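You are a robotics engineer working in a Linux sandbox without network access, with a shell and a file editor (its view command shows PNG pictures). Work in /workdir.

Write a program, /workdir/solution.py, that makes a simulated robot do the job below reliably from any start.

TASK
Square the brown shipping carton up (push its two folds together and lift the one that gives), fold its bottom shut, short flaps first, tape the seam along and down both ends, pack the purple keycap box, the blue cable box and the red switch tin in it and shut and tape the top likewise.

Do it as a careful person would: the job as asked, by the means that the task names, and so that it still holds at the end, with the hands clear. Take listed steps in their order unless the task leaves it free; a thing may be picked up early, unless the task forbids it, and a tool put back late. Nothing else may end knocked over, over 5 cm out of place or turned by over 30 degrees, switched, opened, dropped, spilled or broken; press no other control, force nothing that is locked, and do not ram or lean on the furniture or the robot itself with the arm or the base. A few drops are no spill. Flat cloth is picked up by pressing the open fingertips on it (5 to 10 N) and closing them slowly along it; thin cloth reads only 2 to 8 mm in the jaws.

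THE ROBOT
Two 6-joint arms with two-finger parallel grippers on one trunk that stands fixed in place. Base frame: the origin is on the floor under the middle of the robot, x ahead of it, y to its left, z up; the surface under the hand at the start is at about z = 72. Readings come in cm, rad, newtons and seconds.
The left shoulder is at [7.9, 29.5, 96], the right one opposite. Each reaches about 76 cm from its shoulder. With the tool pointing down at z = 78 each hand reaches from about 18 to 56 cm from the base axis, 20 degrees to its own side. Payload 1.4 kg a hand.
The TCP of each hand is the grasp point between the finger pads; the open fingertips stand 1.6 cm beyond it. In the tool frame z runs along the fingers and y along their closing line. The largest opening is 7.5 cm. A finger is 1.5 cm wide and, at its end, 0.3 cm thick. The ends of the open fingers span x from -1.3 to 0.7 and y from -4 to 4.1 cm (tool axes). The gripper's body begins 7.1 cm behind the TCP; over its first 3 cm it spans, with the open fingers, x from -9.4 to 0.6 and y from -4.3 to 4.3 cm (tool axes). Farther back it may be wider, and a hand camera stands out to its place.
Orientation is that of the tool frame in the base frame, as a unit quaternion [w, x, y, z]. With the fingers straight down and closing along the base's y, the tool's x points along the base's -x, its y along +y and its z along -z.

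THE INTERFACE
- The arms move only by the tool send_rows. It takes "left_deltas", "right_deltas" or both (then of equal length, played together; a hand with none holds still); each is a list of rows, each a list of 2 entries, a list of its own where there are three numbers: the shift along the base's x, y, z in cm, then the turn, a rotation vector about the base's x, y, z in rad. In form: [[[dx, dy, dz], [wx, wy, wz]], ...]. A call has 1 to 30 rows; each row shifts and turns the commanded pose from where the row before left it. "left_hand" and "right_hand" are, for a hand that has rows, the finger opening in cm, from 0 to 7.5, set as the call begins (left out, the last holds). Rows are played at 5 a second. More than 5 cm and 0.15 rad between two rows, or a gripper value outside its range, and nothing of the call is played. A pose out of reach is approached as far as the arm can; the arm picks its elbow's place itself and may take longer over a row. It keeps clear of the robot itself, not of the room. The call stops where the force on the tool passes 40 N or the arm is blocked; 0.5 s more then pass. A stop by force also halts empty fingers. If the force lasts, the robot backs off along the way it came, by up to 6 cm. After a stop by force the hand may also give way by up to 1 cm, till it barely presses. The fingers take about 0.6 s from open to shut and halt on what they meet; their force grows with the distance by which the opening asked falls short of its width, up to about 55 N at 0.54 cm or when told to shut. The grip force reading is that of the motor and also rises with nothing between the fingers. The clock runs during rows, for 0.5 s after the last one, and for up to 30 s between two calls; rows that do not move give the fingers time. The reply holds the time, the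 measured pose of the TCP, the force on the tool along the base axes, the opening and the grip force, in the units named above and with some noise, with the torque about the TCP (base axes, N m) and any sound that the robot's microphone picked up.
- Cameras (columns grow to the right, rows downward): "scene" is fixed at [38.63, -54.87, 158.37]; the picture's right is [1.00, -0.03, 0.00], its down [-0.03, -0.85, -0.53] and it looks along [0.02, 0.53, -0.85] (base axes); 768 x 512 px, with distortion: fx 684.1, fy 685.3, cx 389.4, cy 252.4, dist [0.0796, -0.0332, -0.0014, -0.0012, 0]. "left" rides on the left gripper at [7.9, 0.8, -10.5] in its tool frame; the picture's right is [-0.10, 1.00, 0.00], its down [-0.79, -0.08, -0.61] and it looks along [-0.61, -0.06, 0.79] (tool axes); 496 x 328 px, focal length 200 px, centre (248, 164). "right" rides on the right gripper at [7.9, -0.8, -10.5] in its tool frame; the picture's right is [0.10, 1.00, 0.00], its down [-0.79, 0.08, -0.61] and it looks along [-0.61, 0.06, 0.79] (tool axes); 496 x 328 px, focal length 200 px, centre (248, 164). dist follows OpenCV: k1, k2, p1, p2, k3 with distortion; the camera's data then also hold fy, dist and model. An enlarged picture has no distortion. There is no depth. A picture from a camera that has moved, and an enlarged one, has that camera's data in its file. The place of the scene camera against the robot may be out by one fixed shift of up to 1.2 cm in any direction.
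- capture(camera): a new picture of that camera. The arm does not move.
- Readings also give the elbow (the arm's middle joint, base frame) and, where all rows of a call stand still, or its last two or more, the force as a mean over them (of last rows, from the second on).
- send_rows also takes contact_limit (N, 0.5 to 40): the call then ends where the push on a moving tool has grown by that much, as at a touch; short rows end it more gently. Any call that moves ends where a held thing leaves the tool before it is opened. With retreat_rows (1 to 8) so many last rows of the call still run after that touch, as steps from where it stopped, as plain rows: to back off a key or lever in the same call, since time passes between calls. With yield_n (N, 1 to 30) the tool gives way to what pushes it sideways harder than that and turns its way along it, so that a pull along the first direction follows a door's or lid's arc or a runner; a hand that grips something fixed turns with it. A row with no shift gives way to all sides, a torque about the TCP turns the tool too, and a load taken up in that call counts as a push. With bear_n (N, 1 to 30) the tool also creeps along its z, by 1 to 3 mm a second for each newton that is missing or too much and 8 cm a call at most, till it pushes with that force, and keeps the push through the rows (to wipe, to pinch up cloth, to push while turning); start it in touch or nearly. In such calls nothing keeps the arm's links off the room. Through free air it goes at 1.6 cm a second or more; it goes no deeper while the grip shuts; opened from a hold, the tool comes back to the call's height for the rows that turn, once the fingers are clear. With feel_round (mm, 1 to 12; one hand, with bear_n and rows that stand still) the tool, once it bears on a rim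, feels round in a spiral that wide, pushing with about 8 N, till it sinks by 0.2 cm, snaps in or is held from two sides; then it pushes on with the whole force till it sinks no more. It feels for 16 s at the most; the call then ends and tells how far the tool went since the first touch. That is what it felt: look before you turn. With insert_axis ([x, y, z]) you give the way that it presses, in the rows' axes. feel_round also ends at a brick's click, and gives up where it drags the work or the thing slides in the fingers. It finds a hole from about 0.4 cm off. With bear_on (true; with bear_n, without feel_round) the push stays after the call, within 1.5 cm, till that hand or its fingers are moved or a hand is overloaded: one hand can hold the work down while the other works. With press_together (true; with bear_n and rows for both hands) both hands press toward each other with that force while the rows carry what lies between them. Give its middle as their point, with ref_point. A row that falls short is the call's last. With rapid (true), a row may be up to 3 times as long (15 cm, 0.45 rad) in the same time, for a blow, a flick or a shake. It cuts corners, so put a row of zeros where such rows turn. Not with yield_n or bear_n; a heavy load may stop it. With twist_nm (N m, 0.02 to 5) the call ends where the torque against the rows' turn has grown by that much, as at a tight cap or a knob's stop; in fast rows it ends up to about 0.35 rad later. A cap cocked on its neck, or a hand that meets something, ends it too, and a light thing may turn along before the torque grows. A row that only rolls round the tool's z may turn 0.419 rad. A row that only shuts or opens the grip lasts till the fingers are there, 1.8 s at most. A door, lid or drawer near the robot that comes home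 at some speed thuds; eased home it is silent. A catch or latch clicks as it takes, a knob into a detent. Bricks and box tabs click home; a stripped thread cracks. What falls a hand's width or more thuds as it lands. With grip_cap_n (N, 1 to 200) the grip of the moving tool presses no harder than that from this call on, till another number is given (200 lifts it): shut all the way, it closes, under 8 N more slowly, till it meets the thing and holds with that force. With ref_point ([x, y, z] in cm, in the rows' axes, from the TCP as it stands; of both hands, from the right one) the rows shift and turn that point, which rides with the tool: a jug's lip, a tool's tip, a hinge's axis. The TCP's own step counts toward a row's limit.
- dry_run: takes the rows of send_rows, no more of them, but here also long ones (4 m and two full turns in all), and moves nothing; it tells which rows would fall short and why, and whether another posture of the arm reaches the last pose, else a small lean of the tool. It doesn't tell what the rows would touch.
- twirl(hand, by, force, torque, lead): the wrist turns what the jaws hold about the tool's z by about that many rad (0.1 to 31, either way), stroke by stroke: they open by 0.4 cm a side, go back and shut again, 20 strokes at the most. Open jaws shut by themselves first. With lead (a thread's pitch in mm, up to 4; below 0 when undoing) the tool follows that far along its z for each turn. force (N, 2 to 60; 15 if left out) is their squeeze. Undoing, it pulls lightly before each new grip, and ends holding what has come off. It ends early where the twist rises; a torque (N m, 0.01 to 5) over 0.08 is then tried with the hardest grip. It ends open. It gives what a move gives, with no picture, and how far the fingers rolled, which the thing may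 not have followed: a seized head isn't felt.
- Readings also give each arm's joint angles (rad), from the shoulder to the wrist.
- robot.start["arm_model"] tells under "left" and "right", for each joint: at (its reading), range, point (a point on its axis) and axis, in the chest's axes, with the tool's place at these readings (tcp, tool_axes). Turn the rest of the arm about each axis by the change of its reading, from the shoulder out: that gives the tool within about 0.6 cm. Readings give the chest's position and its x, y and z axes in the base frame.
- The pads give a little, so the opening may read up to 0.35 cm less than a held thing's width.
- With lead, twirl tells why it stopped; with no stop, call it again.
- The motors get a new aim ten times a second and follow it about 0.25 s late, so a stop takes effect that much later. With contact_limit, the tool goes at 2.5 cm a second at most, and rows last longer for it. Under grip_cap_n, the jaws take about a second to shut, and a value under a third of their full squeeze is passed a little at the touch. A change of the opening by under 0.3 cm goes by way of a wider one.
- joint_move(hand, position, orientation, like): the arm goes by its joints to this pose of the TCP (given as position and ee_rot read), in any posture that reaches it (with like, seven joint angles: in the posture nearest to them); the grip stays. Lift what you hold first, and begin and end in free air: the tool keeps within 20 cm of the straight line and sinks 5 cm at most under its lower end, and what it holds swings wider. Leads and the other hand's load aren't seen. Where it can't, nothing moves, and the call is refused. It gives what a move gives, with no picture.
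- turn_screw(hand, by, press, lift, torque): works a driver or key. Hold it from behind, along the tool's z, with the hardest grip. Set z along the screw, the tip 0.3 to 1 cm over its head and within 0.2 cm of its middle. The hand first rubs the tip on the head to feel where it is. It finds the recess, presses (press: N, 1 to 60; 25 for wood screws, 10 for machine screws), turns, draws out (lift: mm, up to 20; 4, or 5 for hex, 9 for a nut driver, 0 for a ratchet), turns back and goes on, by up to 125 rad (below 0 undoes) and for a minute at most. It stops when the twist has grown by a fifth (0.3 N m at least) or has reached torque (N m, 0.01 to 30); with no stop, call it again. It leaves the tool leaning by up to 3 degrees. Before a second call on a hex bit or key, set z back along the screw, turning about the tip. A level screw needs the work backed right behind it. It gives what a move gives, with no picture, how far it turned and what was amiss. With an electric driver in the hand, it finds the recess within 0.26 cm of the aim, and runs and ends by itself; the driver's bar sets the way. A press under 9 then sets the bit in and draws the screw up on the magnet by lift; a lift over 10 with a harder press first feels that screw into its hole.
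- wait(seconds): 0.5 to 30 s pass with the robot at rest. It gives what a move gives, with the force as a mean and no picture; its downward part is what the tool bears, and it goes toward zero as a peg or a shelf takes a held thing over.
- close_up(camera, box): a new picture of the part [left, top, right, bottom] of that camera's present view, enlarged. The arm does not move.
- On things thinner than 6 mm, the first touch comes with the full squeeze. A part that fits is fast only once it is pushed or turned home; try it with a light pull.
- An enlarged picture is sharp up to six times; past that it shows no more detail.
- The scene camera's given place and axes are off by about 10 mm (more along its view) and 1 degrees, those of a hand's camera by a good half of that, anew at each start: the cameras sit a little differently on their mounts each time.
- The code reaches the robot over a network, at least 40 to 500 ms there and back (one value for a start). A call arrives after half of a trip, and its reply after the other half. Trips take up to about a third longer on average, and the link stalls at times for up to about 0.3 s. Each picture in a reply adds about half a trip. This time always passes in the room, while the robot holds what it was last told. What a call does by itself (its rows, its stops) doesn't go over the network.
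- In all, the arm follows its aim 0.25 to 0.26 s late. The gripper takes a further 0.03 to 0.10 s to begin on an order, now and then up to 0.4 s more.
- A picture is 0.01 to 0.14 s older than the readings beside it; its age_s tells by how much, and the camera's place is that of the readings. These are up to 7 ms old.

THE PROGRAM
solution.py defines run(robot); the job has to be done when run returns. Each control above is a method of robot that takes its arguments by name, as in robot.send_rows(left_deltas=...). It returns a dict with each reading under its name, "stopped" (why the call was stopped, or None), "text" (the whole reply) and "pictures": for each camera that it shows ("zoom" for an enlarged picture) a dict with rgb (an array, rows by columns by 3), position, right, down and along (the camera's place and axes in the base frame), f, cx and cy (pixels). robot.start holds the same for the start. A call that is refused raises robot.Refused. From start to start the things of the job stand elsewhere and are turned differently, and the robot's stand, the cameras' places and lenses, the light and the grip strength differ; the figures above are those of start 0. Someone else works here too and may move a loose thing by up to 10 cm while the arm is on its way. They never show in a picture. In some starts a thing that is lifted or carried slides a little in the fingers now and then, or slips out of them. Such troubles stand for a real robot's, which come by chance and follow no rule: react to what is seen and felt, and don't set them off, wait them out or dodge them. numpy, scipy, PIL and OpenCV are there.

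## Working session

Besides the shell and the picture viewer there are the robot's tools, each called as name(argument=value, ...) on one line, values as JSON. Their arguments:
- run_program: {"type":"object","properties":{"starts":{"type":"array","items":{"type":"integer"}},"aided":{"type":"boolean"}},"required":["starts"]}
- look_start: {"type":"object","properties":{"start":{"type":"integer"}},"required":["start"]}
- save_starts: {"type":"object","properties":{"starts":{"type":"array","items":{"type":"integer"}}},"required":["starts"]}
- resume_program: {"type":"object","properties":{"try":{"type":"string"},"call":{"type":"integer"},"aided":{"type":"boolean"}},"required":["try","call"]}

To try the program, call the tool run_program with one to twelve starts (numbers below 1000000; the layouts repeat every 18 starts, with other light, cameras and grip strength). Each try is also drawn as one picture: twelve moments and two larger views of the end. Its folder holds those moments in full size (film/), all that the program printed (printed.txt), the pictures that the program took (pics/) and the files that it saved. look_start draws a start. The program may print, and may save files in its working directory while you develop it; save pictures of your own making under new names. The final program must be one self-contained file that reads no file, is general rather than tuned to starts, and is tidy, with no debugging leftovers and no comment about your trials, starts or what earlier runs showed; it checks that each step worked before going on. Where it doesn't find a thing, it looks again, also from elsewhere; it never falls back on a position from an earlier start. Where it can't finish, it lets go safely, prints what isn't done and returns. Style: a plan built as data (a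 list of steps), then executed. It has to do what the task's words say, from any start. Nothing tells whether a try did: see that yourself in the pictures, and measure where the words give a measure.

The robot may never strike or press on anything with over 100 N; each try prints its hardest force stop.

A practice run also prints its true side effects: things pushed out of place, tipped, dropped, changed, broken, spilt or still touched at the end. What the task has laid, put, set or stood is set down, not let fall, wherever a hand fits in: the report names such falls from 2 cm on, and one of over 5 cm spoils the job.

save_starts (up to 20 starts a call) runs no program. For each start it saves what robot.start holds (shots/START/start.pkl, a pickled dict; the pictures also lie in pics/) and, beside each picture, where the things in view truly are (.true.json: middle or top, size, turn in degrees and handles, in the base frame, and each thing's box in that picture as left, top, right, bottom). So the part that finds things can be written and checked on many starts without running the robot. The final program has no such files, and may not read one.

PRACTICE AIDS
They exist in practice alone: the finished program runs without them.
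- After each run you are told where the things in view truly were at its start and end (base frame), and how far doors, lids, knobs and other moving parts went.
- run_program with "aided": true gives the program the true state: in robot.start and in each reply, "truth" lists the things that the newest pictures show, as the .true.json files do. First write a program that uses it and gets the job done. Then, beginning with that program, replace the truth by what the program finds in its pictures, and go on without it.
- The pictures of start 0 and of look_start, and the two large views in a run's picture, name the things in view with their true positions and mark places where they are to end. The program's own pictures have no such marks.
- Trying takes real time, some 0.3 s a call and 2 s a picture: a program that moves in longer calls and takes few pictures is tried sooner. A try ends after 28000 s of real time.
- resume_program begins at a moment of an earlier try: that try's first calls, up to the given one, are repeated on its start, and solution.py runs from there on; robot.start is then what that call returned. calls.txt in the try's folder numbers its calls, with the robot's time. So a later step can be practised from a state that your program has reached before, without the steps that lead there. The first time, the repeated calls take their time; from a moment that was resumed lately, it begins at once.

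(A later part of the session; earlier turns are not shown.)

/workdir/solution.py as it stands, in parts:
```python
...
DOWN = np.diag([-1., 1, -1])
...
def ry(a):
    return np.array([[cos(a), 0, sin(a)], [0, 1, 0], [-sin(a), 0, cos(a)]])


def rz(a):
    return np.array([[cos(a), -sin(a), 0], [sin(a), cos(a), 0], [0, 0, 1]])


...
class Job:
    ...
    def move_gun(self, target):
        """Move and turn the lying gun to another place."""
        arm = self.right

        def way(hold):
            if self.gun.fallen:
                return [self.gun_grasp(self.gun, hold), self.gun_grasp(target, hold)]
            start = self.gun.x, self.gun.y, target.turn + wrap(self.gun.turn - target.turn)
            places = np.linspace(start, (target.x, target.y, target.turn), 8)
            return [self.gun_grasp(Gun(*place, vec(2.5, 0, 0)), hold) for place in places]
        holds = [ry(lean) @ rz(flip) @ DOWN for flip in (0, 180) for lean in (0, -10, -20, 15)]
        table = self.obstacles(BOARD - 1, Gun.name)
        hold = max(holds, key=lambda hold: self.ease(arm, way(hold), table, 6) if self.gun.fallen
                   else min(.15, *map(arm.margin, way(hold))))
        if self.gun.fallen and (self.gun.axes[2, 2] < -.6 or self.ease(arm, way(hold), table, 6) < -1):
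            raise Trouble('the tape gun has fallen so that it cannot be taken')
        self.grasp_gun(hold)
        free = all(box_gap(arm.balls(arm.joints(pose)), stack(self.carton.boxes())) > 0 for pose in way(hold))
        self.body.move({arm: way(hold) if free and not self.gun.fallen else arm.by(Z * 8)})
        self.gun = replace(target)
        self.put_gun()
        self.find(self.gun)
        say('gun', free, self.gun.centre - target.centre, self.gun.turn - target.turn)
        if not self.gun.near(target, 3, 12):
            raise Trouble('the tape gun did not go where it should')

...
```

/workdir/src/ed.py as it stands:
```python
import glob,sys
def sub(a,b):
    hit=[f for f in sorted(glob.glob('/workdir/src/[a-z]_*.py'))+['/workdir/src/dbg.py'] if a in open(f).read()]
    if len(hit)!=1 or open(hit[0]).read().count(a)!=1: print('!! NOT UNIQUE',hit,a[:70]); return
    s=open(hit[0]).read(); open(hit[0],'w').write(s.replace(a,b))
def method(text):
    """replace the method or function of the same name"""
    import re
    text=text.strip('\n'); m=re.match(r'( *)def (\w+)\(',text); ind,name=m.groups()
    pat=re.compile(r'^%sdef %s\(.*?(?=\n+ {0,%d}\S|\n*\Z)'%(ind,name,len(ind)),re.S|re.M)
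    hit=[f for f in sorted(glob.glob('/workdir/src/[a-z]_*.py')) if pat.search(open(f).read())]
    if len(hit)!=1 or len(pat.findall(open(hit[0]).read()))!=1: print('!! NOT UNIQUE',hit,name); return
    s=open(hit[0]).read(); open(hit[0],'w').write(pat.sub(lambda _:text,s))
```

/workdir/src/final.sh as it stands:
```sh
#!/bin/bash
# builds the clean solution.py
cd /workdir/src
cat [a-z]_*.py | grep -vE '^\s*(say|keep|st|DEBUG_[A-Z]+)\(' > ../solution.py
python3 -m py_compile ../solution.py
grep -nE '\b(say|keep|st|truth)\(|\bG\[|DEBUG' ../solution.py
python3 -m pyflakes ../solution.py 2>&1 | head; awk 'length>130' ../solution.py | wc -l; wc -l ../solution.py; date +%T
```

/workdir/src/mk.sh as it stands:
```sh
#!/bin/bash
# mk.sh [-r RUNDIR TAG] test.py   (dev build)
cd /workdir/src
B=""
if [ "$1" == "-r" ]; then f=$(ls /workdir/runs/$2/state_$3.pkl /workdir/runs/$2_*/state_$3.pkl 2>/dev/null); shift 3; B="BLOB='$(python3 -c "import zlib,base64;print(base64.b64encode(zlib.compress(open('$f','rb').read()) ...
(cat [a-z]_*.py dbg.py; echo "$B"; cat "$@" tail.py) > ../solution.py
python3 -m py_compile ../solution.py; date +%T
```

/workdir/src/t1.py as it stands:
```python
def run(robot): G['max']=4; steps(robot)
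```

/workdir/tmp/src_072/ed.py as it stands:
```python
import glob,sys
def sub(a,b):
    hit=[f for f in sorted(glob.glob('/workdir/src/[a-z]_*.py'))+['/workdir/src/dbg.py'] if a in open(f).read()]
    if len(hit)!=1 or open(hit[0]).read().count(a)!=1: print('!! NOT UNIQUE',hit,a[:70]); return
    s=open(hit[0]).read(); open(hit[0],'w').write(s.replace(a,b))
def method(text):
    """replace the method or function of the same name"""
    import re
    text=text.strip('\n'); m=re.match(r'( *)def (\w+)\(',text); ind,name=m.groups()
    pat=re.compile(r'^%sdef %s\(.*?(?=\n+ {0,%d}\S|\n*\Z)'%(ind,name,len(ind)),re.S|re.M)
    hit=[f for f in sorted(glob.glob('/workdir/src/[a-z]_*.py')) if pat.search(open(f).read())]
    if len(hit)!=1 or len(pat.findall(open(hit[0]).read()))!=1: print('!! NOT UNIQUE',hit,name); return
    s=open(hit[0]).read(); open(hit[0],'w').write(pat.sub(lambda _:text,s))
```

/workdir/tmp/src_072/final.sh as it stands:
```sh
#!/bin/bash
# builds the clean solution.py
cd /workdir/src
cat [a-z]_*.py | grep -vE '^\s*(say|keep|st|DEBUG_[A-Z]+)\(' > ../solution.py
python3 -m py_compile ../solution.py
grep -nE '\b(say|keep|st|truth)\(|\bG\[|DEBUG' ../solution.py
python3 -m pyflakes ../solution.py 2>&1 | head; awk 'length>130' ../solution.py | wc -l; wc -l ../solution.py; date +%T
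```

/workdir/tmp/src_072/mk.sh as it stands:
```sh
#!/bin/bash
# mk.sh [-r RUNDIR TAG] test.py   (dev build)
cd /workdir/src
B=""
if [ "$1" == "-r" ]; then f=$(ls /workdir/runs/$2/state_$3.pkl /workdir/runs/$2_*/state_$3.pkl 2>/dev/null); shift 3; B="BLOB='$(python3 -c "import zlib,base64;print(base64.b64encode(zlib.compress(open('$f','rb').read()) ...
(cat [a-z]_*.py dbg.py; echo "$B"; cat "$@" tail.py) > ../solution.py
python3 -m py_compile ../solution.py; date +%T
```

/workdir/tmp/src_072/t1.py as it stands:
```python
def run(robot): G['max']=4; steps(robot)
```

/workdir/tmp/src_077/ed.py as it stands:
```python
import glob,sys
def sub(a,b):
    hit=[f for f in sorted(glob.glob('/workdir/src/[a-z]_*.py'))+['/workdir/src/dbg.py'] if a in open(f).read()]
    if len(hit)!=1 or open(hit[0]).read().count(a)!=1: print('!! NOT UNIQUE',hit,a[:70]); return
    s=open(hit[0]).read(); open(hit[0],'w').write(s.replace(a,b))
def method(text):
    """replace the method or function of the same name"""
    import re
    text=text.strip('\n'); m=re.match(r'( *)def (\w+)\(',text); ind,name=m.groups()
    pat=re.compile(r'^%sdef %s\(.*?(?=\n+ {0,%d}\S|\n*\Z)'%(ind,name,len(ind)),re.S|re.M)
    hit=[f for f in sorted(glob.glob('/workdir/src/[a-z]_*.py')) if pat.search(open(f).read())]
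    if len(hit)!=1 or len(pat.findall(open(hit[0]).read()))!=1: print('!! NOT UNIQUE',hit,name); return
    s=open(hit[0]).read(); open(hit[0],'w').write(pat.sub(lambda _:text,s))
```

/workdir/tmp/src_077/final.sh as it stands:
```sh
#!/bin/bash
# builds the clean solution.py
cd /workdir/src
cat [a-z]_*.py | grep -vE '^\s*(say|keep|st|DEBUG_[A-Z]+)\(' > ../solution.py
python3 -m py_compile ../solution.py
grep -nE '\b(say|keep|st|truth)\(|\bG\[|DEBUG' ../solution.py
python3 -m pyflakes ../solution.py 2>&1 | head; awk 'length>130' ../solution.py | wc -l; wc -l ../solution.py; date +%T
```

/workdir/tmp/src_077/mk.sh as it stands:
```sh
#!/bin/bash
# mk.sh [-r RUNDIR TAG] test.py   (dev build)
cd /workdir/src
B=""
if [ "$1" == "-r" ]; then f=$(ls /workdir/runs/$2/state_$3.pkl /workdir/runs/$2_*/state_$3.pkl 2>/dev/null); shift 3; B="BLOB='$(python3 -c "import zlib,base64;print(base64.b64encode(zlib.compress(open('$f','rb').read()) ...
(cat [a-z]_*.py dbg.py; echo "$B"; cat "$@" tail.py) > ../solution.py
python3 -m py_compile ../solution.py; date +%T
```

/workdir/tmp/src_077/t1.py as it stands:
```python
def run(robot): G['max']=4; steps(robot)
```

```bash
cd /workdir/src; cat > /tmp/e.py <<'E'
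from ed import *
sub("""        holds = [ry(lean) @ rz(flip) @ DOWN for flip in (0, 180) for lean in (0, -10, -20, 15)]
""","""        leans = (0, -10, -20, 15, 30) if self.gun.fallen else (0, -10, -20, 15)
        holds = [ry(lean) @ rz(flip) @ DOWN for flip in (0, 180) for lean in leans]
""")
E
PYTHONPATH=.:$PYTHONPATH python3 /tmp/e.py
cat > /workdir/dev/lint.py <<'E'
import ast,builtins,collections,re
src=open('/workdir/solution.py').read(); t=ast.parse(src)
names=collections.Counter(n.id for n in ast.walk(t) if isinstance(n,ast.Name) and isinstance(n.ctx,ast.Load))
attrs=collections.Counter(n.attr for n in ast.walk(t) if isinstance(n,ast.Attribute) and isinstance(n.ctx,ast.Load))
top=set()
for n in t.body:
    if isinstance(n,(ast.Import,ast.ImportFrom)):
        for a in n.names: top.add((a.asname or a.name).split('.')[0])
    elif isinstance(n,(ast.FunctionDef,ast.ClassDef)): top.add(n.name)
    elif isinstance(n,ast.Assign):
        for x in n.targets: top|={m.id for m in ast.walk(x) if isinstance(m,ast.Name)}
print('unused top:',[n for n in top if not names[n] and n!='run'])
for c in t.body:
    if isinstance(c,ast.ClassDef):
        for m in c.body:
            if isinstance(m,ast.FunctionDef) and not m.name.startswith('__') and not attrs[m.name]: print('unused method',c.name,m.name)
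            if isinstance(m,ast.Assign):
                for x in m.targets:
                    for k in ast.walk(x):
                        if isinstance(k,ast.Name) and not attrs[k.id] and not names[k.id]: print('unused const',c.name,k.id)
print('attrs stored only:',{n.attr for n in ast.walk(t) if isinstance(n,ast.Attribute) and isinstance(n.ctx,ast.Store) and not attrs[n.attr]})
def funcs():
    for n in t.body:
        if isinstance(n,ast.FunctionDef): yield n
        if isinstance(n,ast.ClassDef): yield from (m for m in n.body if isinstance(m,ast.FunctionDef))
for f in funcs():
    st={n.id for n in ast.walk(f) if isinstance(n,ast.Name) and isinstance(n.ctx,ast.Store)}|{a.arg for a in ast.walk(f) if isinstance(a,ast.arg)}|{n.name for n in ast.walk(f) if isinstance(n,(ast.FunctionDef,ast.ExceptHandler)) and n is not f and n.name}
    ld={n.id for n in ast.walk(f) if isinstance(n,ast.Name) and isinstance(n.ctx,ast.Load)}
    un=st-ld-{'_','self'}; ud=ld-st-top-set(dir(builtins))
    if un: print('unused local',f.name,un)
    if ud: print('UNDEFINED',f.name,ud)
E
sed -i 's#python3 -m pyflakes ../solution.py 2>&1 | head#python3 ../dev/lint.py#' final.sh; ./final.sh
```

```text
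unused top: ['OUTER']
attrs stored only: set()
0
2167 ../solution.py
14:52:37
```

```bash
cd /workdir/src; grep -n "OUTER" [a-z]_*.py; sed -n 1,30p a_geom.py
```

```text
d_vision.py:65:INNER, OUTER, RIM = range(3)                        # an edge within a thing, against the background, of the board
"""Square a flat carton, fold and tape its bottom, pack three things in it, fold and tape its top.

Lengths are in cm, forces in newtons, joint angles in radians and all other angles in degrees.
A pose is (position, rotation matrix). A goal is a pose, with the push of the tool as an optional third entry.
"""
import re
from contextlib import suppress
from dataclasses import dataclass, field, replace
from itertools import dropwhile, islice

import cv2
import numpy as np
from scipy.ndimage import maximum_filter1d
from scipy.optimize import lsq_linear
from scipy.spatial.transform import Rotation

X, Y, Z = np.eye(3)
DOWN = np.diag([-1., 1, -1])
BOARD = 72.9                # the work frame is calibrated so that the packing board's top lies at this height


class Trouble(Exception):
    """A step did not work."""


class Blocked(Trouble):
    """The robot ended a move because an arm did not follow."""


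# ---------------------------------------------------------------- geometry
```

```bash
cd /workdir/src; rm -rf ../tmp/src_089; mkdir ../tmp/src_089; cp *.py ../tmp/src_089/; ./mk.sh t1.py
```

```text
14:54:28
```

run_program(starts=[240,241,242,243,244,245,246,247,248,249,250,251], aided=true)

```text
start 240: the program ran to its end; ended at 1523 s after 696 calls; force stops 0; side effects: none; picture: runs/089_start240/film.png
truly, at the start (base frame, cm): brown shipping carton middle [34.1, -14.3, 73.1], turned -80.0 degrees; purple keycap box middle [24.6, 6.9, 74.4], turned 166.0 degrees; brown shipping carton inside top [29.9, -15.0, 80.7], turned -80.0 degrees; blue cable box middle [32.8, 17.0, 74.5], turned -94.0 degrees; red switch tin middle [48.1, 10.8, 75.0], turned 36.0 degrees; brown shipping carton back wall middle [36.7, -29.0, 74.0], turned to 178.0 degrees (shut 90.0, open 0.0); brown shipping carton back bottom flap middle [28.1, -30.5, 74.0], turned to 0.0 degrees (shut 90.0, open 0.0); packing board middle [37.4, -22.9, 72.4], turned -92.0 degrees; brown shipping carton right wall middle [37.2, -32.0, 73.3], turned to 2.0 degrees (shut 90.0, open 0.0); brown shipping carton front bottom flap middle [25.6, -15.7, 73.1], turned to 0.0 degrees (shut 90.0, open 0.0); brown shipping carton right bottom flap middle [29.0, -33.4, 73.3], turned to -0.0 degrees (shut 90.0, open 0.0); brown shipping carton left wall middle [33.6, -11.3, 73.7], turned to 2.0 degrees (shut 90.0, open 0.0); brown shipping carton left bottom flap middle [25.4, -12.7, 73.7], turned to 0.0 degrees (shut 90.0, open 0.0); brown shipping carton back top flap middle [45.2, -27.5, 74.0], turned to 0.0 degrees (shut 90.0, open 0.0); brown shipping carton right top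 flap middle [45.3, -30.6, 73.3], turned to -0.0 degrees (shut 90.0, open 0.0); brown shipping carton front top flap middle [42.6, -12.8, 73.1], turned to 0.0 degrees (shut 90.0, open 0.0)
truly, at the end (base frame, cm): brown shipping carton middle [51.5, -11.2, 77.9], turned -45.0 degrees; folded purple t-shirt middle [29.5, 49.9, 75.1], turned -89.0 degrees; folded purple t-shirt middle [29.2, 50.2, 73.0], turned -91.0 degrees; red tape gun middle [35.8, -51.2, 75.8], turned 4.0 degrees; folded blue shorts middle [27.0, -96.8, 72.7], turned -91.0 degrees; folded blue shorts middle [28.5, -97.0, 74.3], turned -89.0 degrees
truly, parts that move: brown shipping carton back wall turns from 90 (shut) to 0 (open) degrees: 178 at the start, 45.1 to 178 on the way, 90.1 at the end; brown shipping carton back bottom flap turns from 90 (shut) to 0 (open) degrees: 0 at the start, -2 to 90.3 on the way, 90 at the end; brown shipping carton right wall turns from 90 (shut) to 0 (open) degrees: 2 at the start, 2 to 134.9 on the way, 89.9 at the end; brown shipping carton front bottom flap turns from 90 (shut) to 0 (open) degrees: 0 at the start, -1.5 to 90.3 on the way, 90 at the end; brown shipping carton right bottom flap turns from 90 (shut) to 0 (open) degrees: -0 at the start, -0 to 127 on the way, 89.7 at the end; brown shipping carton left wall turns from 90 (shut) to 0 (open) degrees: 2 at the start, 2 to 134.9 on the way, 89.9 at the end; brown shipping carton left bottom flap turns from 90 (shut) to 0 (open) degrees: 0 at the start, -0.9 to 133.4 on the way, 89.7 at the end; brown shipping carton back top flap turns from 90 (shut) to 0 (open) degrees: 0 at the start, -1.8 to 90.3 on the way, 90 at the end
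23:695 24:696 clock 1522.4 T? [ 46.1 -16.6  77.9] 45 t90 w90? b 89? 90? 89? 90? t 90? 90? 90? 90?

start 241: the program ran to its end; ended at 1776 s after 843 calls; force stops 2, the hardest at 40 N; side effects: none; picture: runs/089_start241/film.png
truly, at the start (base frame, cm): purple keycap box middle [39.7, 6.3, 74.4], turned 39.0 degrees; brown shipping carton inside top [33.7, -19.7, 80.7], turned -90.0 degrees; blue cable box middle [58.0, 3.8, 74.7], turned 92.0 degrees; red switch tin middle [27.9, -3.7, 75.0], turned 162.0 degrees; folded purple t-shirt middle [34.5, 44.9, 75.1], turned -89.0 degrees; brown shipping carton back wall middle [37.8, -34.7, 74.0], turned to 178.0 degrees (shut 90.0, open 0.0); folded purple t-shirt middle [34.2, 45.2, 73.0], turned -91.0 degrees; packing board middle [40.8, -27.3, 72.4], turned -90.0 degrees; brown shipping carton right wall middle [37.8, -37.8, 73.3], turned to 2.0 degrees (shut 90.0, open 0.0); brown shipping carton back top flap middle [46.4, -34.8, 74.0], turned to 0.0 degrees (shut 90.0, open 0.0); brown shipping carton back bottom flap middle [29.1, -34.7, 74.0], turned to 0.0 degrees (shut 90.0, open 0.0); brown shipping carton right top flap middle [46.0, -37.8, 73.3], turned to -0.0 degrees (shut 90.0, open 0.0); brown shipping carton right bottom flap middle [29.5, -37.7, 73.3], turned to -0.0 degrees (shut 90.0, open 0.0); brown shipping carton left wall middle [37.9, -16.7, 73.7], turned to 2.0 degrees (shut 90.0, open 0.0); brown shipping carton front top flap middle [46.5, -19.8, 73.1], turned to 0.0 degrees (shut 90.0, open 0.0); brown shipping carton front bottom flap middle [29.3, -19.7, 73.1], turned to 0.0 degrees (shut 90.0, open 0.0)
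truly, at the end (base frame, cm): brown shipping carton middle [51.3, -10.9, 77.9], turned -44.0 degrees; folded purple t-shirt middle [34.5, 44.9, 75.1], turned -89.0 degrees; folded purple t-shirt middle [34.2, 45.2, 73.0], turned -91.0 degrees; red tape gun middle [40.0, -55.2, 75.8], turned 5.0 degrees
truly, parts that move: brown shipping carton back wall turns from 90 (shut) to 0 (open) degrees: 178 at the start, 47.1 to 178 on the way, 90.3 at the end; brown shipping carton right wall turns from 90 (shut) to 0 (open) degrees: 2 at the start, 2 to 132.9 on the way, 89.7 at the end; brown shipping carton back top flap turns from 90 (shut) to 0 (open) degrees: 0 at the start, -2.3 to 90.3 on the way, 90 at the end; brown shipping carton back bottom flap turns from 90 (shut) to 0 (open) degrees: 0 at the start, -1.4 to 90.3 on the way, 89.9 at the end; brown shipping carton right top flap turns from 90 (shut) to 0 (open) degrees: -0 at the start, -2.8 to 131.2 on the way, 89.9 at the end; brown shipping carton right bottom flap turns from 90 (shut) to 0 (open) degrees: -0 at the start, -2.4 to 130.7 on the way, 89.7 at the end; brown shipping carton left wall turns from 90 (shut) to 0 (open) degrees: 2 at the start, 2 to 132.9 on the way, 89.7 at the end; brown shipping carton front top flap turns from 90 (shut) to 0 (open) degrees: 0 at the start, -2.5 to 90.3 on the way, 90.3 at the end
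23:842 24:843 clock 1776.3 T? [ 45.9 -16.4  77.9] 46 t90 w90? b 89? 89? 89? 90? t 89? 90? 90? 90?
#120 stopped in row 1 (right hand): the force on the tool passed its limit at 40 N (the reading [('turn_gun', 1512), ('have_gun_at', 1505), ('move_gun', 1496)]
#164 stopped in row 30 (right hand): the force on the tool passed its limit at 40 N (the readin [('square', 1641), ('swing', 1612), ('strain', 1593)]
#418 the strip does not cover the seam and both ends [('seal', 1970)]

start 242: the program ran to its end; ended at 1351 s after 721 calls; force stops 0; side effects: none; picture: runs/089_start242/film.png
truly, at the start (base frame, cm): brown shipping carton middle [34.3, -20.6, 73.1], turned -92.0 degrees; purple keycap box middle [26.3, -2.0, 74.4], turned -55.0 degrees; brown shipping carton inside top [30.1, -20.4, 80.7], turned -92.0 degrees; blue cable box middle [34.3, 11.5, 74.4], turned -18.0 degrees; red switch tin middle [48.0, -3.7, 75.0], turned 14.0 degrees; brown shipping carton back bottom flap middle [25.2, -35.3, 74.0], turned to 0.0 degrees (shut 90.0, open 0.0); brown shipping carton back wall middle [33.8, -35.6, 74.0], turned to 178.0 degrees (shut 90.0, open 0.0); packing board middle [37.0, -28.2, 72.4], turned -92.0 degrees; brown shipping carton front bottom flap middle [25.6, -20.3, 73.1], turned to 0.0 degrees (shut 90.0, open 0.0); brown shipping carton back top flap middle [42.4, -35.8, 74.0], turned to 0.0 degrees (shut 90.0, open 0.0); brown shipping carton left bottom flap middle [26.1, -17.3, 73.7], turned to 0.0 degrees (shut 90.0, open 0.0); brown shipping carton left wall middle [34.3, -17.6, 73.7], turned to 2.0 degrees (shut 90.0, open 0.0); brown shipping carton front top flap middle [42.9, -20.8, 73.1], turned to 0.0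 degrees (shut 90.0, open 0.0); brown shipping carton left top flap middle [42.6, -17.8, 73.7], turned to 0.0 degrees (shut 90.0, open 0.0); red tape gun middle [34.5, -56.9, 75.8], turned 3.0 degrees
truly, at the end (base frame, cm): brown shipping carton middle [51.1, -11.4, 77.9], turned -46.0 degrees; red tape gun middle [35.7, -56.9, 75.8], turned 4.0 degrees; brown shipping carton back top flap middle [42.8, -19.4, 82.7], turned to 90.0 degrees (shut 90.0, open 0.0); packing board middle [37.1, -28.2, 72.4], turned -92.0 degrees; brown shipping carton back wall middle [40.0, -22.0, 77.9], turned to 90.2 degrees (shut 90.0, open 0.0)
truly, parts that move: brown shipping carton back bottom flap turns from 90 (shut) to 0 (open) degrees: 0 at the start, -1.6 to 90 on the way, 90 at the end; brown shipping carton back wall turns from 90 (shut) to 0 (open) degrees: 178 at the start, 47.3 to 178 on the way, 90.2 at the end; brown shipping carton front bottom flap turns from 90 (shut) to 0 (open) degrees: 0 at the start, -1.9 to 90.3 on the way, 90 at the end; brown shipping carton back top flap turns from 90 (shut) to 0 (open) degrees: 0 at the start, -3.1 to 90.3 on the way, 90 at the end; brown shipping carton left bottom flap turns from 90 (shut) to 0 (open) degrees: 0 at the start, 0 to 125.7 on the way, 89.7 at the end; brown shipping carton left wall turns from 90 (shut) to 0 (open) degrees: 2 at the start, 2 to 132.7 on the way, 89.8 at the end; brown shipping carton front top flap turns from 90 (shut) to 0 (open) degrees: 0 at the start, -1.1 to 90 on the way, 90 at the end; brown shipping carton left top flap turns from 90 (shut) to 0 (open) degrees: 0 at the start, -0.8 to 127.5 on the way, 89.7 at the end
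23:720 24:721 clock 1350.6 T [ 45.5 -16.7  77.9] 44 t90 w90 b 89? 90? 89? 90? t 89? 90 89? 90?

start 243: the program ran to its end; ended at 1335 s after 726 calls; force stops 0; side effects: none; picture: runs/089_start243/film.png
truly, at the start (base frame, cm): brown shipping carton middle [35.5, -10.0, 73.1], turned -24.0 degrees; purple keycap box middle [27.7, 22.7, 74.2], turned 172.0 degrees; brown shipping carton inside top [33.8, -13.8, 80.7], turned -24.0 degrees; blue cable box middle [57.6, 15.2, 74.7], turned -169.0 degrees; red switch tin middle [47.6, 9.6, 75.0], turned 110.0 degrees; brown shipping carton left top flap middle [36.0, -1.2, 73.7], turned to 0.0 degrees (shut 90.0, open 0.0); brown shipping carton front top flap middle [39.0, -2.0, 73.1], turned to 0.0 degrees (shut 90.0, open 0.0); brown shipping carton left wall middle [32.7, -8.7, 73.7], turned to 2.0 degrees (shut 90.0, open 0.0); brown shipping carton left bottom flap middle [29.4, -16.3, 73.7], turned to 0.0 degrees (shut 90.0, open 0.0); brown shipping carton front bottom flap middle [32.0, -17.9, 73.1], turned to 0.0 degrees (shut 90.0, open 0.0); packing board middle [38.2, -16.3, 72.4], turned -91.0 degrees; brown shipping carton back top flap middle [52.7, -8.0, 74.0], turned to 0.0 degrees (shut 90.0, open 0.0); brown shipping carton back bottom flap middle [45.8, -23.9, 74.0], turned to 0.0 degrees (shut 90.0, open 0.0); brown shipping carton back wall middle [49.2, -16.0, 74.0], turned to 178.0 degrees (shut 90.0, open 0.0); red tape gun middle [36.2, -45.1, 75.8], turned 4.0 degrees
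truly, at the end (base frame, cm): brown shipping carton middle [51.5, -10.9, 77.9], turned -45.0 degrees; red tape gun middle [37.6, -45.0, 75.8], turned 5.0 degrees; folded blue shorts middle [28.5, -87.0, 74.3], turned -89.0 degrees; folded blue shorts middle [27.0, -86.8, 72.7], turned -91.0 degrees; yellow tray middle [52.2, -65.5, 73.5], turned -90.0 degrees; folded purple t-shirt middle [29.5, 59.9, 75.1], turned -89.0 degrees; folded purple t-shirt middle [29.2, 60.2, 73.0], turned -91.0 degrees; brown shipping carton back wall middle [40.6, -21.8, 77.9], turned to 90.3 degrees (shut 90.0, open 0.0); blue shorts middle [52.1, -87.3, 73.9], its own corners (two of the hem, then the upper outer ends) [[50.3, -86.2, 72.2], [59.0, -98.5, 73.1], [62.6, -82.4, 73.6], [61.2, -88.2, 72.1]], the middle of its top edge [60.8, -86.2, 72.9], 31% lying open
truly, parts that move: brown shipping carton left top flap turns from 90 (shut) to 0 (open) degrees: 0 at the start, -1.5 to 131.1 on the way, 90 at the end; brown shipping carton front top flap turns from 90 (shut) to 0 (open) degrees: 0 at the start, -0.8 to 90.3 on the way, 90.3 at the end; brown shipping carton left wall turns from 90 (shut) to 0 (open) degrees: 2 at the start, 2 to 133.1 on the way, 89.7 at the end; brown shipping carton left bottom flap turns from 90 (shut) to 0 (open) degrees: 0 at the start, -2 to 133 on the way, 89.7 at the end; brown shipping carton front bottom flap turns from 90 (shut) to 0 (open) degrees: 0 at the start, -2.4 to 90.3 on the way, 90 at the end; brown shipping carton back top flap turns from 90 (shut) to 0 (open) degrees: 0 at the start, -3.3 to 90.3 on the way, 90 at the end; brown shipping carton back bottom flap turns from 90 (shut) to 0 (open) degrees: 0 at the start, -1.9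 to 90.3 on the way, 90 at the end; brown shipping carton back wall turns from 90 (shut) to 0 (open) degrees: 178 at the start, 46.9 to 178 on the way, 90.3 at the end
23:725 24:726 clock 1334.6 T [ 46.  -16.4  77.9] 45 t90 w90 b 89? 90? 89? 90? t 90? 90? 90? 90?

start 244: the program ran to its end; ended at 1260 s after 667 calls; force stops 0; side effects: none; picture: runs/089_start244/film.png
truly, at the start (base frame, cm): brown shipping carton middle [44.5, -6.3, 73.1], turned -91.0 degrees; purple keycap box middle [36.7, 18.2, 74.4], turned 145.0 degrees; brown shipping carton inside top [40.3, -6.3, 80.7], turned -91.0 degrees; blue cable box middle [50.1, 26.3, 74.4], turned 38.0 degrees; red switch tin middle [54.0, 14.3, 75.0], turned -171.0 degrees; brown shipping carton back bottom flap middle [35.5, -21.1, 74.0], turned to 0.0 degrees (shut 90.0, open 0.0); brown shipping carton front bottom flap middle [35.8, -6.2, 73.1], turned to 0.0 degrees (shut 90.0, open 0.0); brown shipping carton left bottom flap middle [36.3, -3.2, 73.7], turned to 0.0 degrees (shut 90.0, open 0.0); brown shipping carton right bottom flap middle [35.8, -24.2, 73.3], turned to -0.0 degrees (shut 90.0, open 0.0); brown shipping carton back wall middle [44.1, -21.3, 74.0], turned to 178.0 degrees (shut 90.0, open 0.0); brown shipping carton left wall middle [44.5, -3.3, 73.7], turned to 2.0 degrees (shut 90.0, open 0.0); brown shipping carton right wall middle [44.1, -24.4, 73.3], turned to 2.0 degrees (shut 90.0, open 0.0); packing board middle [47.3, -13.9, 72.4], turned -91.0 degrees; brown shipping carton back top flap middle [52.8, -21.5, 74.0], turned to 0.0 degrees (shut 90.0, open 0.0); brown shipping carton front top flap middle [53.1, -6.5, 73.1], turned to 0.0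 degrees (shut 90.0, open 0.0); brown shipping carton left top flap middle [52.8, -3.5, 73.7], turned to 0.0 degrees (shut 90.0, open 0.0)
truly, at the end (base frame, cm): brown shipping carton middle [51.9, -11.0, 77.9], turned -46.0 degrees; folded purple t-shirt middle [39.5, 59.9, 75.1], turned -89.0 degrees; folded purple t-shirt middle [39.2, 60.2, 73.0], turned -91.0 degrees; folded blue shorts middle [37.0, -86.8, 72.7], turned -91.0 degrees; folded blue shorts middle [38.5, -87.0, 74.3], turned -89.0 degrees
truly, parts that move: brown shipping carton back bottom flap turns from 90 (shut) to 0 (open) degrees: 0 at the start, -2 to 90.3 on the way, 90 at the end; brown shipping carton front bottom flap turns from 90 (shut) to 0 (open) degrees: 0 at the start, -1.6 to 90.3 on the way, 90 at the end; brown shipping carton left bottom flap turns from 90 (shut) to 0 (open) degrees: 0 at the start, -1.5 to 135.5 on the way, 89.7 at the end; brown shipping carton right bottom flap turns from 90 (shut) to 0 (open) degrees: -0 at the start, -0.9 to 126.8 on the way, 89.7 at the end; brown shipping carton back wall turns from 90 (shut) to 0 (open) degrees: 178 at the start, 47.5 to 178 on the way, 90.2 at the end; brown shipping carton left wall turns from 90 (shut) to 0 (open) degrees: 2 at the start, 2 to 132.5 on the way, 89.8 at the end; brown shipping carton right wall turns from 90 (shut) to 0 (open) degrees: 2 at the start, 2 to 132.5 on the way, 89.8 at the end; brown shipping carton back top flap turns from 90 (shut) to 0 (open) degrees: 0 at the start, -1.5 to 90.3 on the way, 90 at the end
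23:666 24:667 clock 1259.8 T? [ 46.4 -16.4  77.9] 44 t90 w90? b 89? 90? 89? 90? t 89? 90? 89? 90?

start 245: the program ran to its end; ended at 1380 s after 703 calls; force stops 0; side effects: none; picture: runs/089_start245/film.png
truly, at the start (base frame, cm): brown shipping carton middle [46.7, -13.6, 73.1], turned -46.0 degrees; purple keycap box middle [43.1, 14.8, 74.4], turned -11.0 degrees; brown shipping carton inside top [43.7, -16.5, 80.7], turned -46.0 degrees; blue cable box middle [54.8, 18.5, 74.6], turned -67.0 degrees; red switch tin middle [33.4, 6.0, 75.0], turned 11.0 degrees; brown shipping carton left bottom flap middle [38.7, -17.1, 73.7], turned to 0.0 degrees (shut 90.0, open 0.0); brown shipping carton front bottom flap middle [40.5, -19.5, 73.1], turned to 0.0 degrees (shut 90.0, open 0.0); brown shipping carton left wall middle [44.7, -11.4, 73.7], turned to 2.0 degrees (shut 90.0, open 0.0); packing board middle [48.0, -19.9, 72.4], turned -92.0 degrees; brown shipping carton back bottom flap middle [50.9, -30.4, 74.0], turned to 0.0 degrees (shut 90.0, open 0.0); brown shipping carton left top flap middle [50.6, -5.7, 73.7], turned to 0.0 degrees (shut 90.0, open 0.0); brown shipping carton right bottom flap middle [53.2, -32.3, 73.3], turned to -0.0 degrees (shut 90.0, open 0.0); brown shipping carton back wall middle [57.1, -24.4, 74.0], turned to 178.0 degrees (shut 90.0, open 0.0); brown shipping carton front top flap middle [53.0, -7.6, 73.1], turned to 0.0 degrees (shut 90.0, open 0.0); brown shipping carton right wall middle [59.2, -26.6, 73.3], turned to 2.0 degrees (shut 90.0, open 0.0); red tape gun middle [45.6, -48.7, 75.8], turned 3.0 degrees
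truly, at the end (base frame, cm): brown shipping carton middle [51.5, -10.4, 77.9], turned -45.0 degrees; folded purple t-shirt middle [39.5, 54.9, 75.1], turned -89.0 degrees; folded purple t-shirt middle [39.2, 55.2, 73.0], turned -91.0 degrees; red tape gun middle [46.6, -48.6, 75.8], turned 4.0 degrees; folded blue shorts middle [37.0, -91.8, 72.7], turned -91.0 degrees; folded blue shorts middle [38.5, -92.0, 74.3], turned -89.0 degrees
truly, parts that move: brown shipping carton left bottom flap turns from 90 (shut) to 0 (open) degrees: 0 at the start, -0.4 to 130.9 on the way, 89.7 at the end; brown shipping carton front bottom flap turns from 90 (shut) to 0 (open) degrees: 0 at the start, -2.1 to 90.3 on the way, 90 at the end; brown shipping carton left wall turns from 90 (shut) to 0 (open) degrees: 2 at the start, 2 to 134 on the way, 89.8 at the end; brown shipping carton back bottom flap turns from 90 (shut) to 0 (open) degrees: 0 at the start, -2.4 to 90.3 on the way, 90 at the end; brown shipping carton left top flap turns from 90 (shut) to 0 (open) degrees: 0 at the start, -1.1 to 130.9 on the way, 89.9 at the end; brown shipping carton right bottom flap turns from 90 (shut) to 0 (open) degrees: -0 at the start, -0.2 to 132.9 on the way, 89.7 at the end; brown shipping carton back wall turns from 90 (shut) to 0 (open) degrees: 178 at the start, 46 to 178 on the way, 90.2 at the end; brown shipping carton front top flap turns from 90 (shut) to 0 (open) degrees: 0 at the start, -2.2 to 90.3 on the way, 90.2 at the end
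23:702 24:703 clock 1379.5 T? [ 46.  -15.9  77.9] 45 t90 w90? b 89? 90? 89? 90? t 89? 89? 89? 90?

start 246: the program ran to its end; ended at 1280 s after 674 calls; force stops 1, the hardest at 40 N; side effects: none; picture: runs/089_start246/film.png
truly, at the start (base frame, cm): brown shipping carton middle [40.3, -2.2, 73.1], turned -93.0 degrees; purple keycap box middle [42.1, 16.5, 74.4], turned 171.0 degrees; brown shipping carton inside top [36.1, -1.9, 80.7], turned -93.0 degrees; blue cable box middle [46.9, 29.9, 74.5], turned -113.0 degrees; red switch tin middle [60.3, 24.0, 75.0], turned -89.0 degrees; brown shipping carton left bottom flap middle [32.3, 1.3, 73.7], turned to 0.0 degrees (shut 90.0, open 0.0); brown shipping carton front bottom flap middle [31.7, -1.7, 73.1], turned to 0.0 degrees (shut 90.0, open 0.0); brown shipping carton back bottom flap middle [30.8, -16.6, 74.0], turned to 0.0 degrees (shut 90.0, open 0.0); brown shipping carton left wall middle [40.5, 0.8, 73.7], turned to 2.0 degrees (shut 90.0, open 0.0); brown shipping carton right bottom flap middle [31.0, -19.7, 73.3], turned to -0.0 degrees (shut 90.0, open 0.0); brown shipping carton back wall middle [39.4, -17.2, 74.0], turned to 178.0 degrees (shut 90.0, open 0.0); packing board middle [42.9, -9.9, 72.4], turned -93.0 degrees; brown shipping carton right wall middle [39.3, -20.2, 73.3], turned to 2.0 degrees (shut 90.0, open 0.0); brown shipping carton left top flap middle [48.8, 0.3, 73.7], turned to 0.0 degrees (shut 90.0, open 0.0); brown shipping carton front top flap middle [49.0, -2.7, 73.1], turned to 0.0 degrees (shut 90.0, open 0.0); brown shipping carton back top flap middle [48.1, -17.7, 74.0], turned to 0.0 degrees (shut 90.0, open 0.0)
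truly, at the end (base frame, cm): brown shipping carton middle [51.8, -10.2, 77.9], turned -46.0 degrees; folded blue shorts middle [33.5, -87.0, 74.3], turned -89.0 degrees; folded blue shorts middle [32.0, -86.8, 72.7], turned -91.0 degrees; red tape gun middle [41.2, -38.1, 75.8], turned 2.0 degrees; folded purple t-shirt middle [34.5, 59.9, 75.1], turned -89.0 degrees; folded purple t-shirt middle [34.2, 60.2, 73.0], turned -91.0 degrees; yellow tray middle [57.2, -65.5, 73.5], turned -90.0 degrees
truly, parts that move: brown shipping carton left bottom flap turns from 90 (shut) to 0 (open) degrees: 0 at the start, -0.9 to 138.3 on the way, 89.7 at the end; brown shipping carton front bottom flap turns from 90 (shut) to 0 (open) degrees: 0 at the start, -3.1 to 90.3 on the way, 90 at the end; brown shipping carton back bottom flap turns from 90 (shut) to 0 (open) degrees: 0 at the start, -1.5 to 90.3 on the way, 90 at the end; brown shipping carton left wall turns from 90 (shut) to 0 (open) degrees: 2 at the start, 2 to 135 on the way, 89.7 at the end; brown shipping carton right bottom flap turns from 90 (shut) to 0 (open) degrees: -0 at the start, -1.7 to 130.5 on the way, 89.7 at the end; brown shipping carton back wall turns from 90 (shut) to 0 (open) degrees: 178 at the start, 45 to 178 on the way, 90.3 at the end; brown shipping carton right wall turns from 90 (shut) to 0 (open) degrees: 2 at the start, 2 to 135 on the way, 89.7 at the end; brown shipping carton left top flap turns from 90 (shut) to 0 (open) degrees: 0 at the start, -3.9 to 131.1 on the way, 90 at the end
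23:674 24:674 clock None T? [ 46.2 -15.5  77.9] 44 t90 w90? b 89? 90? 89? 90? t 90? 90? 90? 90?
#662 stopped in row 1 (right hand): the force on the tool passed its limit at 40 N (the reading [('return_gun', 1516), ('have_gun_at', 1505), ('move_gun', 1496)]

start 247: the program ran to its end; ended at 1401 s after 704 calls; force stops 0; side effects: none; picture: runs/089_start247/film.png
truly, at the start (base frame, cm): purple keycap box middle [40.3, 8.5, 74.4], turned 102.0 degrees; brown shipping carton inside top [34.3, -13.7, 80.7], turned -88.0 degrees; blue cable box middle [58.6, 2.8, 74.7], turned -100.0 degrees; red switch tin middle [29.1, 11.1, 75.0], turned 50.0 degrees; brown shipping carton front bottom flap middle [29.9, -13.8, 73.1], turned to 0.0 degrees (shut 90.0, open 0.0); brown shipping carton left bottom flap middle [30.2, -10.8, 73.7], turned to 0.0 degrees (shut 90.0, open 0.0); brown shipping carton left wall middle [38.5, -10.5, 73.7], turned to 2.0 degrees (shut 90.0, open 0.0); brown shipping carton back wall middle [39.0, -28.5, 74.0], turned to 178.0 degrees (shut 90.0, open 0.0); brown shipping carton back bottom flap middle [30.4, -28.8, 74.0], turned to 0.0 degrees (shut 90.0, open 0.0); packing board middle [41.8, -21.0, 72.4], turned -88.0 degrees; brown shipping carton right bottom flap middle [30.9, -31.8, 73.3], turned to -0.0 degrees (shut 90.0, open 0.0); brown shipping carton right wall middle [39.1, -31.6, 73.3], turned to 2.0 degrees (shut 90.0, open 0.0); brown shipping carton front top flap middle [47.2, -13.3, 73.1], turned to 0.0 degrees (shut 90.0, open 0.0); brown shipping carton left top flap middle [46.7, -10.3, 73.7], turned to 0.0 degrees (shut 90.0, open 0.0); brown shipping carton back top flap middle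 [47.6, -28.3, 74.0], turned to 0.0 degrees (shut 90.0, open 0.0); brown shipping carton right top flap middle [47.3, -31.3, 73.3], turned to -0.0 degrees (shut 90.0, open 0.0)
truly, at the end (base frame, cm): brown shipping carton middle [51.1, -9.7, 77.9], turned -45.0 degrees; folded purple t-shirt middle [34.5, 54.9, 75.1], turned -89.0 degrees; folded purple t-shirt middle [34.2, 55.2, 73.0], turned -91.0 degrees
truly, parts that move: brown shipping carton front bottom flap turns from 90 (shut) to 0 (open) degrees: 0 at the start, -2.1 to 90.3 on the way, 90 at the end; brown shipping carton left bottom flap turns from 90 (shut) to 0 (open) degrees: 0 at the start, -1.7 to 132.1 on the way, 89.7 at the end; brown shipping carton left wall turns from 90 (shut) to 0 (open) degrees: 2 at the start, 2 to 133.9 on the way, 89.8 at the end; brown shipping carton back wall turns from 90 (shut) to 0 (open) degrees: 178 at the start, 46.1 to 178 on the way, 90.2 at the end; brown shipping carton back bottom flap turns from 90 (shut) to 0 (open) degrees: 0 at the start, -2.2 to 90.3 on the way, 90 at the end; brown shipping carton right bottom flap turns from 90 (shut) to 0 (open) degrees: -0 at the start, -0.2 to 132 on the way, 89.7 at the end; brown shipping carton right wall turns from 90 (shut) to 0 (open) degrees: 2 at the start, 2 to 133.9 on the way, 89.8 at the end; brown shipping carton front top flap turns from 90 (shut) to 0 (open) degrees: 0 at the start, -1.5 to 90.3 on the way, 90.3 at the end
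23:703 24:704 clock 1400.7 T? [ 45.7 -15.1  77.9] 45 t90 w90? b 89? 90? 89? 90? t 90? 90? 90? 90?

start 248: the program ran to its end; ended at 1380 s after 741 calls; force stops 0; side effects: none; picture: runs/089_start248/film.png
truly, at the start (base frame, cm): brown shipping carton middle [35.5, -11.6, 73.1], turned -99.0 degrees; purple keycap box middle [35.2, 11.8, 74.4], turned 154.0 degrees; brown shipping carton inside top [31.4, -10.9, 80.7], turned -99.0 degrees; blue cable box middle [49.5, 12.6, 74.7], turned 4.0 degrees; red switch tin middle [54.0, -3.8, 75.0], turned 119.0 degrees; brown shipping carton back wall middle [33.1, -26.4, 74.0], turned to 178.0 degrees (shut 90.0, open 0.0); packing board middle [37.9, -24.3, 72.4], turned -92.0 degrees; brown shipping carton back bottom flap middle [24.6, -25.0, 74.0], turned to 0.0 degrees (shut 90.0, open 0.0); brown shipping carton back top flap middle [41.6, -27.8, 74.0], turned to 0.0 degrees (shut 90.0, open 0.0); brown shipping carton left wall middle [36.0, -8.6, 73.7], turned to 2.0 degrees (shut 90.0, open 0.0); brown shipping carton front bottom flap middle [27.0, -10.2, 73.1], turned to 0.0 degrees (shut 90.0, open 0.0); brown shipping carton front top flap middle [44.0, -13.0, 73.1], turned to 0.0 degrees (shut 90.0, open 0.0); brown shipping carton left bottom flap middle [27.9, -7.3, 73.7], turned to 0.0 degrees (shut 90.0, open 0.0); brown shipping carton left top flap middle [44.1, -10.0, 73.7], turned to 0.0 degrees (shut 90.0, open 0.0); red tape gun middle [35.4, -53.0, 75.8], turned 3.0 degrees; folded purple t-shirt middle [29.5, 49.9, 75.1], turned -89.0 degrees
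truly, at the end (base frame, cm): brown shipping carton middle [51.6, -10.5, 77.9], turned -45.0 degrees; red tape gun middle [36.6, -53.9, 75.8], turned 4.0 degrees
truly, parts that move: brown shipping carton back wall turns from 90 (shut) to 0 (open) degrees: 178 at the start, 45 to 178 on the way, 90.2 at the end; brown shipping carton back bottom flap turns from 90 (shut) to 0 (open) degrees: 0 at the start, -1.8 to 90 on the way, 90 at the end; brown shipping carton back top flap turns from 90 (shut) to 0 (open) degrees: 0 at the start, -1.4 to 90.3 on the way, 90 at the end; brown shipping carton left wall turns from 90 (shut) to 0 (open) degrees: 2 at the start, 2 to 135 on the way, 89.8 at the end; brown shipping carton front bottom flap turns from 90 (shut) to 0 (open) degrees: 0 at the start, -1.5 to 90.3 on the way, 90 at the end; brown shipping carton front top flap turns from 90 (shut) to 0 (open) degrees: 0 at the start, -1.4 to 90 on the way, 90 at the end; brown shipping carton left bottom flap turns from 90 (shut) to 0 (open) degrees: 0 at the start, -2.6 to 124.8 on the way, 89.7 at the end; brown shipping carton left top flap turns from 90 (shut) to 0 (open) degrees: 0 at the start, -0.5 to 127.5 on the way, 89.7 at the end
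23:740 24:741 clock 1380.4 T? [ 46.2 -15.9  77.9] 45 t90 w90? b 89? 90? 89? 90? t 89? 90? 89? 90?

start 249: the program ran to its end; ended at 1302 s after 716 calls; force stops 0; side effects: none; picture: runs/089_start249/film.png
truly, at the start (base frame, cm): brown shipping carton middle [44.2, 2.1, 73.1], turned -97.0 degrees; purple keycap box middle [24.3, 26.3, 74.4], turned -11.0 degrees; brown shipping carton inside top [40.0, 2.7, 80.7], turned -97.0 degrees; blue cable box middle [23.3, 9.6, 74.7], turned -172.0 degrees; red switch tin middle [43.3, 25.2, 75.0], turned -83.0 degrees; brown shipping carton back bottom flap middle [33.7, -11.6, 74.0], turned to 0.0 degrees (shut 90.0, open 0.0); packing board middle [37.0, -5.0, 72.4], turned -89.0 degrees; brown shipping carton front bottom flap middle [35.6, 3.3, 73.1], turned to 0.0 degrees (shut 90.0, open 0.0); brown shipping carton right bottom flap middle [33.7, -14.7, 73.3], turned to -0.0 degrees (shut 90.0, open 0.0); brown shipping carton left bottom flap middle [36.4, 6.2, 73.7], turned to 0.0 degrees (shut 90.0, open 0.0); brown shipping carton back wall middle [42.3, -12.7, 74.0], turned to 178.0 degrees (shut 90.0, open 0.0); brown shipping carton right wall middle [41.9, -15.7, 73.3], turned to 2.0 degrees (shut 90.0, open 0.0); brown shipping carton left wall middle [44.6, 5.1, 73.7], turned to 2.0 degrees (shut 90.0, open 0.0); brown shipping carton back top flap middle [50.8, -13.8, 74.0], turned to 0.0 degrees (shut 90.0, open 0.0); brown shipping carton right top flap middle [50.1, -16.8, 73.3], turned to -0.0 degrees (shut 90.0, open 0.0); brown shipping carton front top flap middle [52.8, 1.0, 73.1], turned to 0.0 degrees (shut 90.0, open 0.0)
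truly, at the end (base frame, cm): brown shipping carton middle [52.0, -5.1, 77.9], turned -45.0 degrees; folded blue shorts middle [28.5, -82.0, 74.3], turned -89.0 degrees; folded blue shorts middle [27.0, -81.8, 72.7], turned -91.0 degrees; yellow tray middle [52.2, -60.5, 73.5], turned -90.0 degrees; red tape gun middle [36.6, -33.9, 75.8], turned 6.0 degrees; folded purple t-shirt middle [29.5, 64.9, 75.1], turned -89.0 degrees; folded purple t-shirt middle [29.2, 65.2, 73.0], turned -91.0 degrees; blue shorts middle [52.1, -82.3, 73.9], its own corners (two of the hem, then the upper outer ends) [[50.3, -81.2, 72.2], [59.0, -93.5, 73.1], [62.6, -77.4, 73.6], [61.2, -83.2, 72.1]], the middle of its top edge [60.8, -81.2, 72.9], 31% lying open
truly, parts that move: brown shipping carton back bottom flap turns from 90 (shut) to 0 (open) degrees: 0 at the start, -3.4 to 90.3 on the way, 90 at the end; brown shipping carton front bottom flap turns from 90 (shut) to 0 (open) degrees: 0 at the start, -1.5 to 90.3 on the way, 90 at the end; brown shipping carton right bottom flap turns from 90 (shut) to 0 (open) degrees: -0 at the start, -0.9 to 128.7 on the way, 89.7 at the end; brown shipping carton left bottom flap turns from 90 (shut) to 0 (open) degrees: 0 at the start, -0.2 to 134.7 on the way, 89.7 at the end; brown shipping carton back wall turns from 90 (shut) to 0 (open) degrees: 178 at the start, 45 to 178 on the way, 90.1 at the end; brown shipping carton right wall turns from 90 (shut) to 0 (open) degrees: 2 at the start, 2 to 135 on the way, 89.9 at the end; brown shipping carton left wall turns from 90 (shut) to 0 (open) degrees: 2 at the start, 2 to 135 on the way, 89.9 at the end; brown shipping carton back top flap turns from 90 (shut) to 0 (open) degrees: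 0 at the start, -1.6 to 90.3 on the way, 90.1 at the end
23:715 24:716 clock 1302.4 T? [ 46.6 -10.6  77.9] 45 t90 w90? b 89? 90? 89? 90? t 90? 90? 90? 90?

start 250: the program ran to its end; ended at 1513 s after 708 calls; force stops 0; side effects: none; picture: runs/089_start250/film.png
truly, at the start (base frame, cm): brown shipping carton middle [34.0, -14.4, 73.1], turned -89.0 degrees; purple keycap box middle [26.7, 13.3, 74.4], turned -118.0 degrees; brown shipping carton inside top [29.8, -14.5, 80.7], turned -89.0 degrees; blue cable box middle [37.8, 13.1, 74.7], turned 113.0 degrees; red switch tin middle [53.6, 13.6, 75.0], turned 8.0 degrees; brown shipping carton back wall middle [34.1, -29.4, 74.0], turned to 178.0 degrees (shut 90.0, open 0.0); brown shipping carton left wall middle [34.0, -11.4, 73.7], turned to 2.0 degrees (shut 90.0, open 0.0); brown shipping carton back bottom flap middle [25.5, -29.5, 74.0], turned to 0.0 degrees (shut 90.0, open 0.0); packing board middle [37.1, -21.9, 72.4], turned -89.0 degrees; brown shipping carton left bottom flap middle [25.7, -11.5, 73.7], turned to 0.0 degrees (shut 90.0, open 0.0); brown shipping carton right wall middle [34.2, -32.5, 73.3], turned to 2.0 degrees (shut 90.0, open 0.0); brown shipping carton back top flap middle [42.8, -29.4, 74.0], turned to 0.0 degrees (shut 90.0, open 0.0); brown shipping carton right bottom flap middle [25.9, -32.5, 73.3], turned to -0.0 degrees (shut 90.0, open 0.0); brown shipping carton front bottom flap middle [25.4, -14.5, 73.1], turned to 0.0 degrees (shut 90.0, open 0.0); brown shipping carton left top flap middle [42.2, -11.4, 73.7], turned to 0.0 degrees (shut 90.0, open 0.0); brown shipping carton right top flap middle [42.4, -32.4, 73.3], turned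 to -0.0 degrees (shut 90.0, open 0.0)
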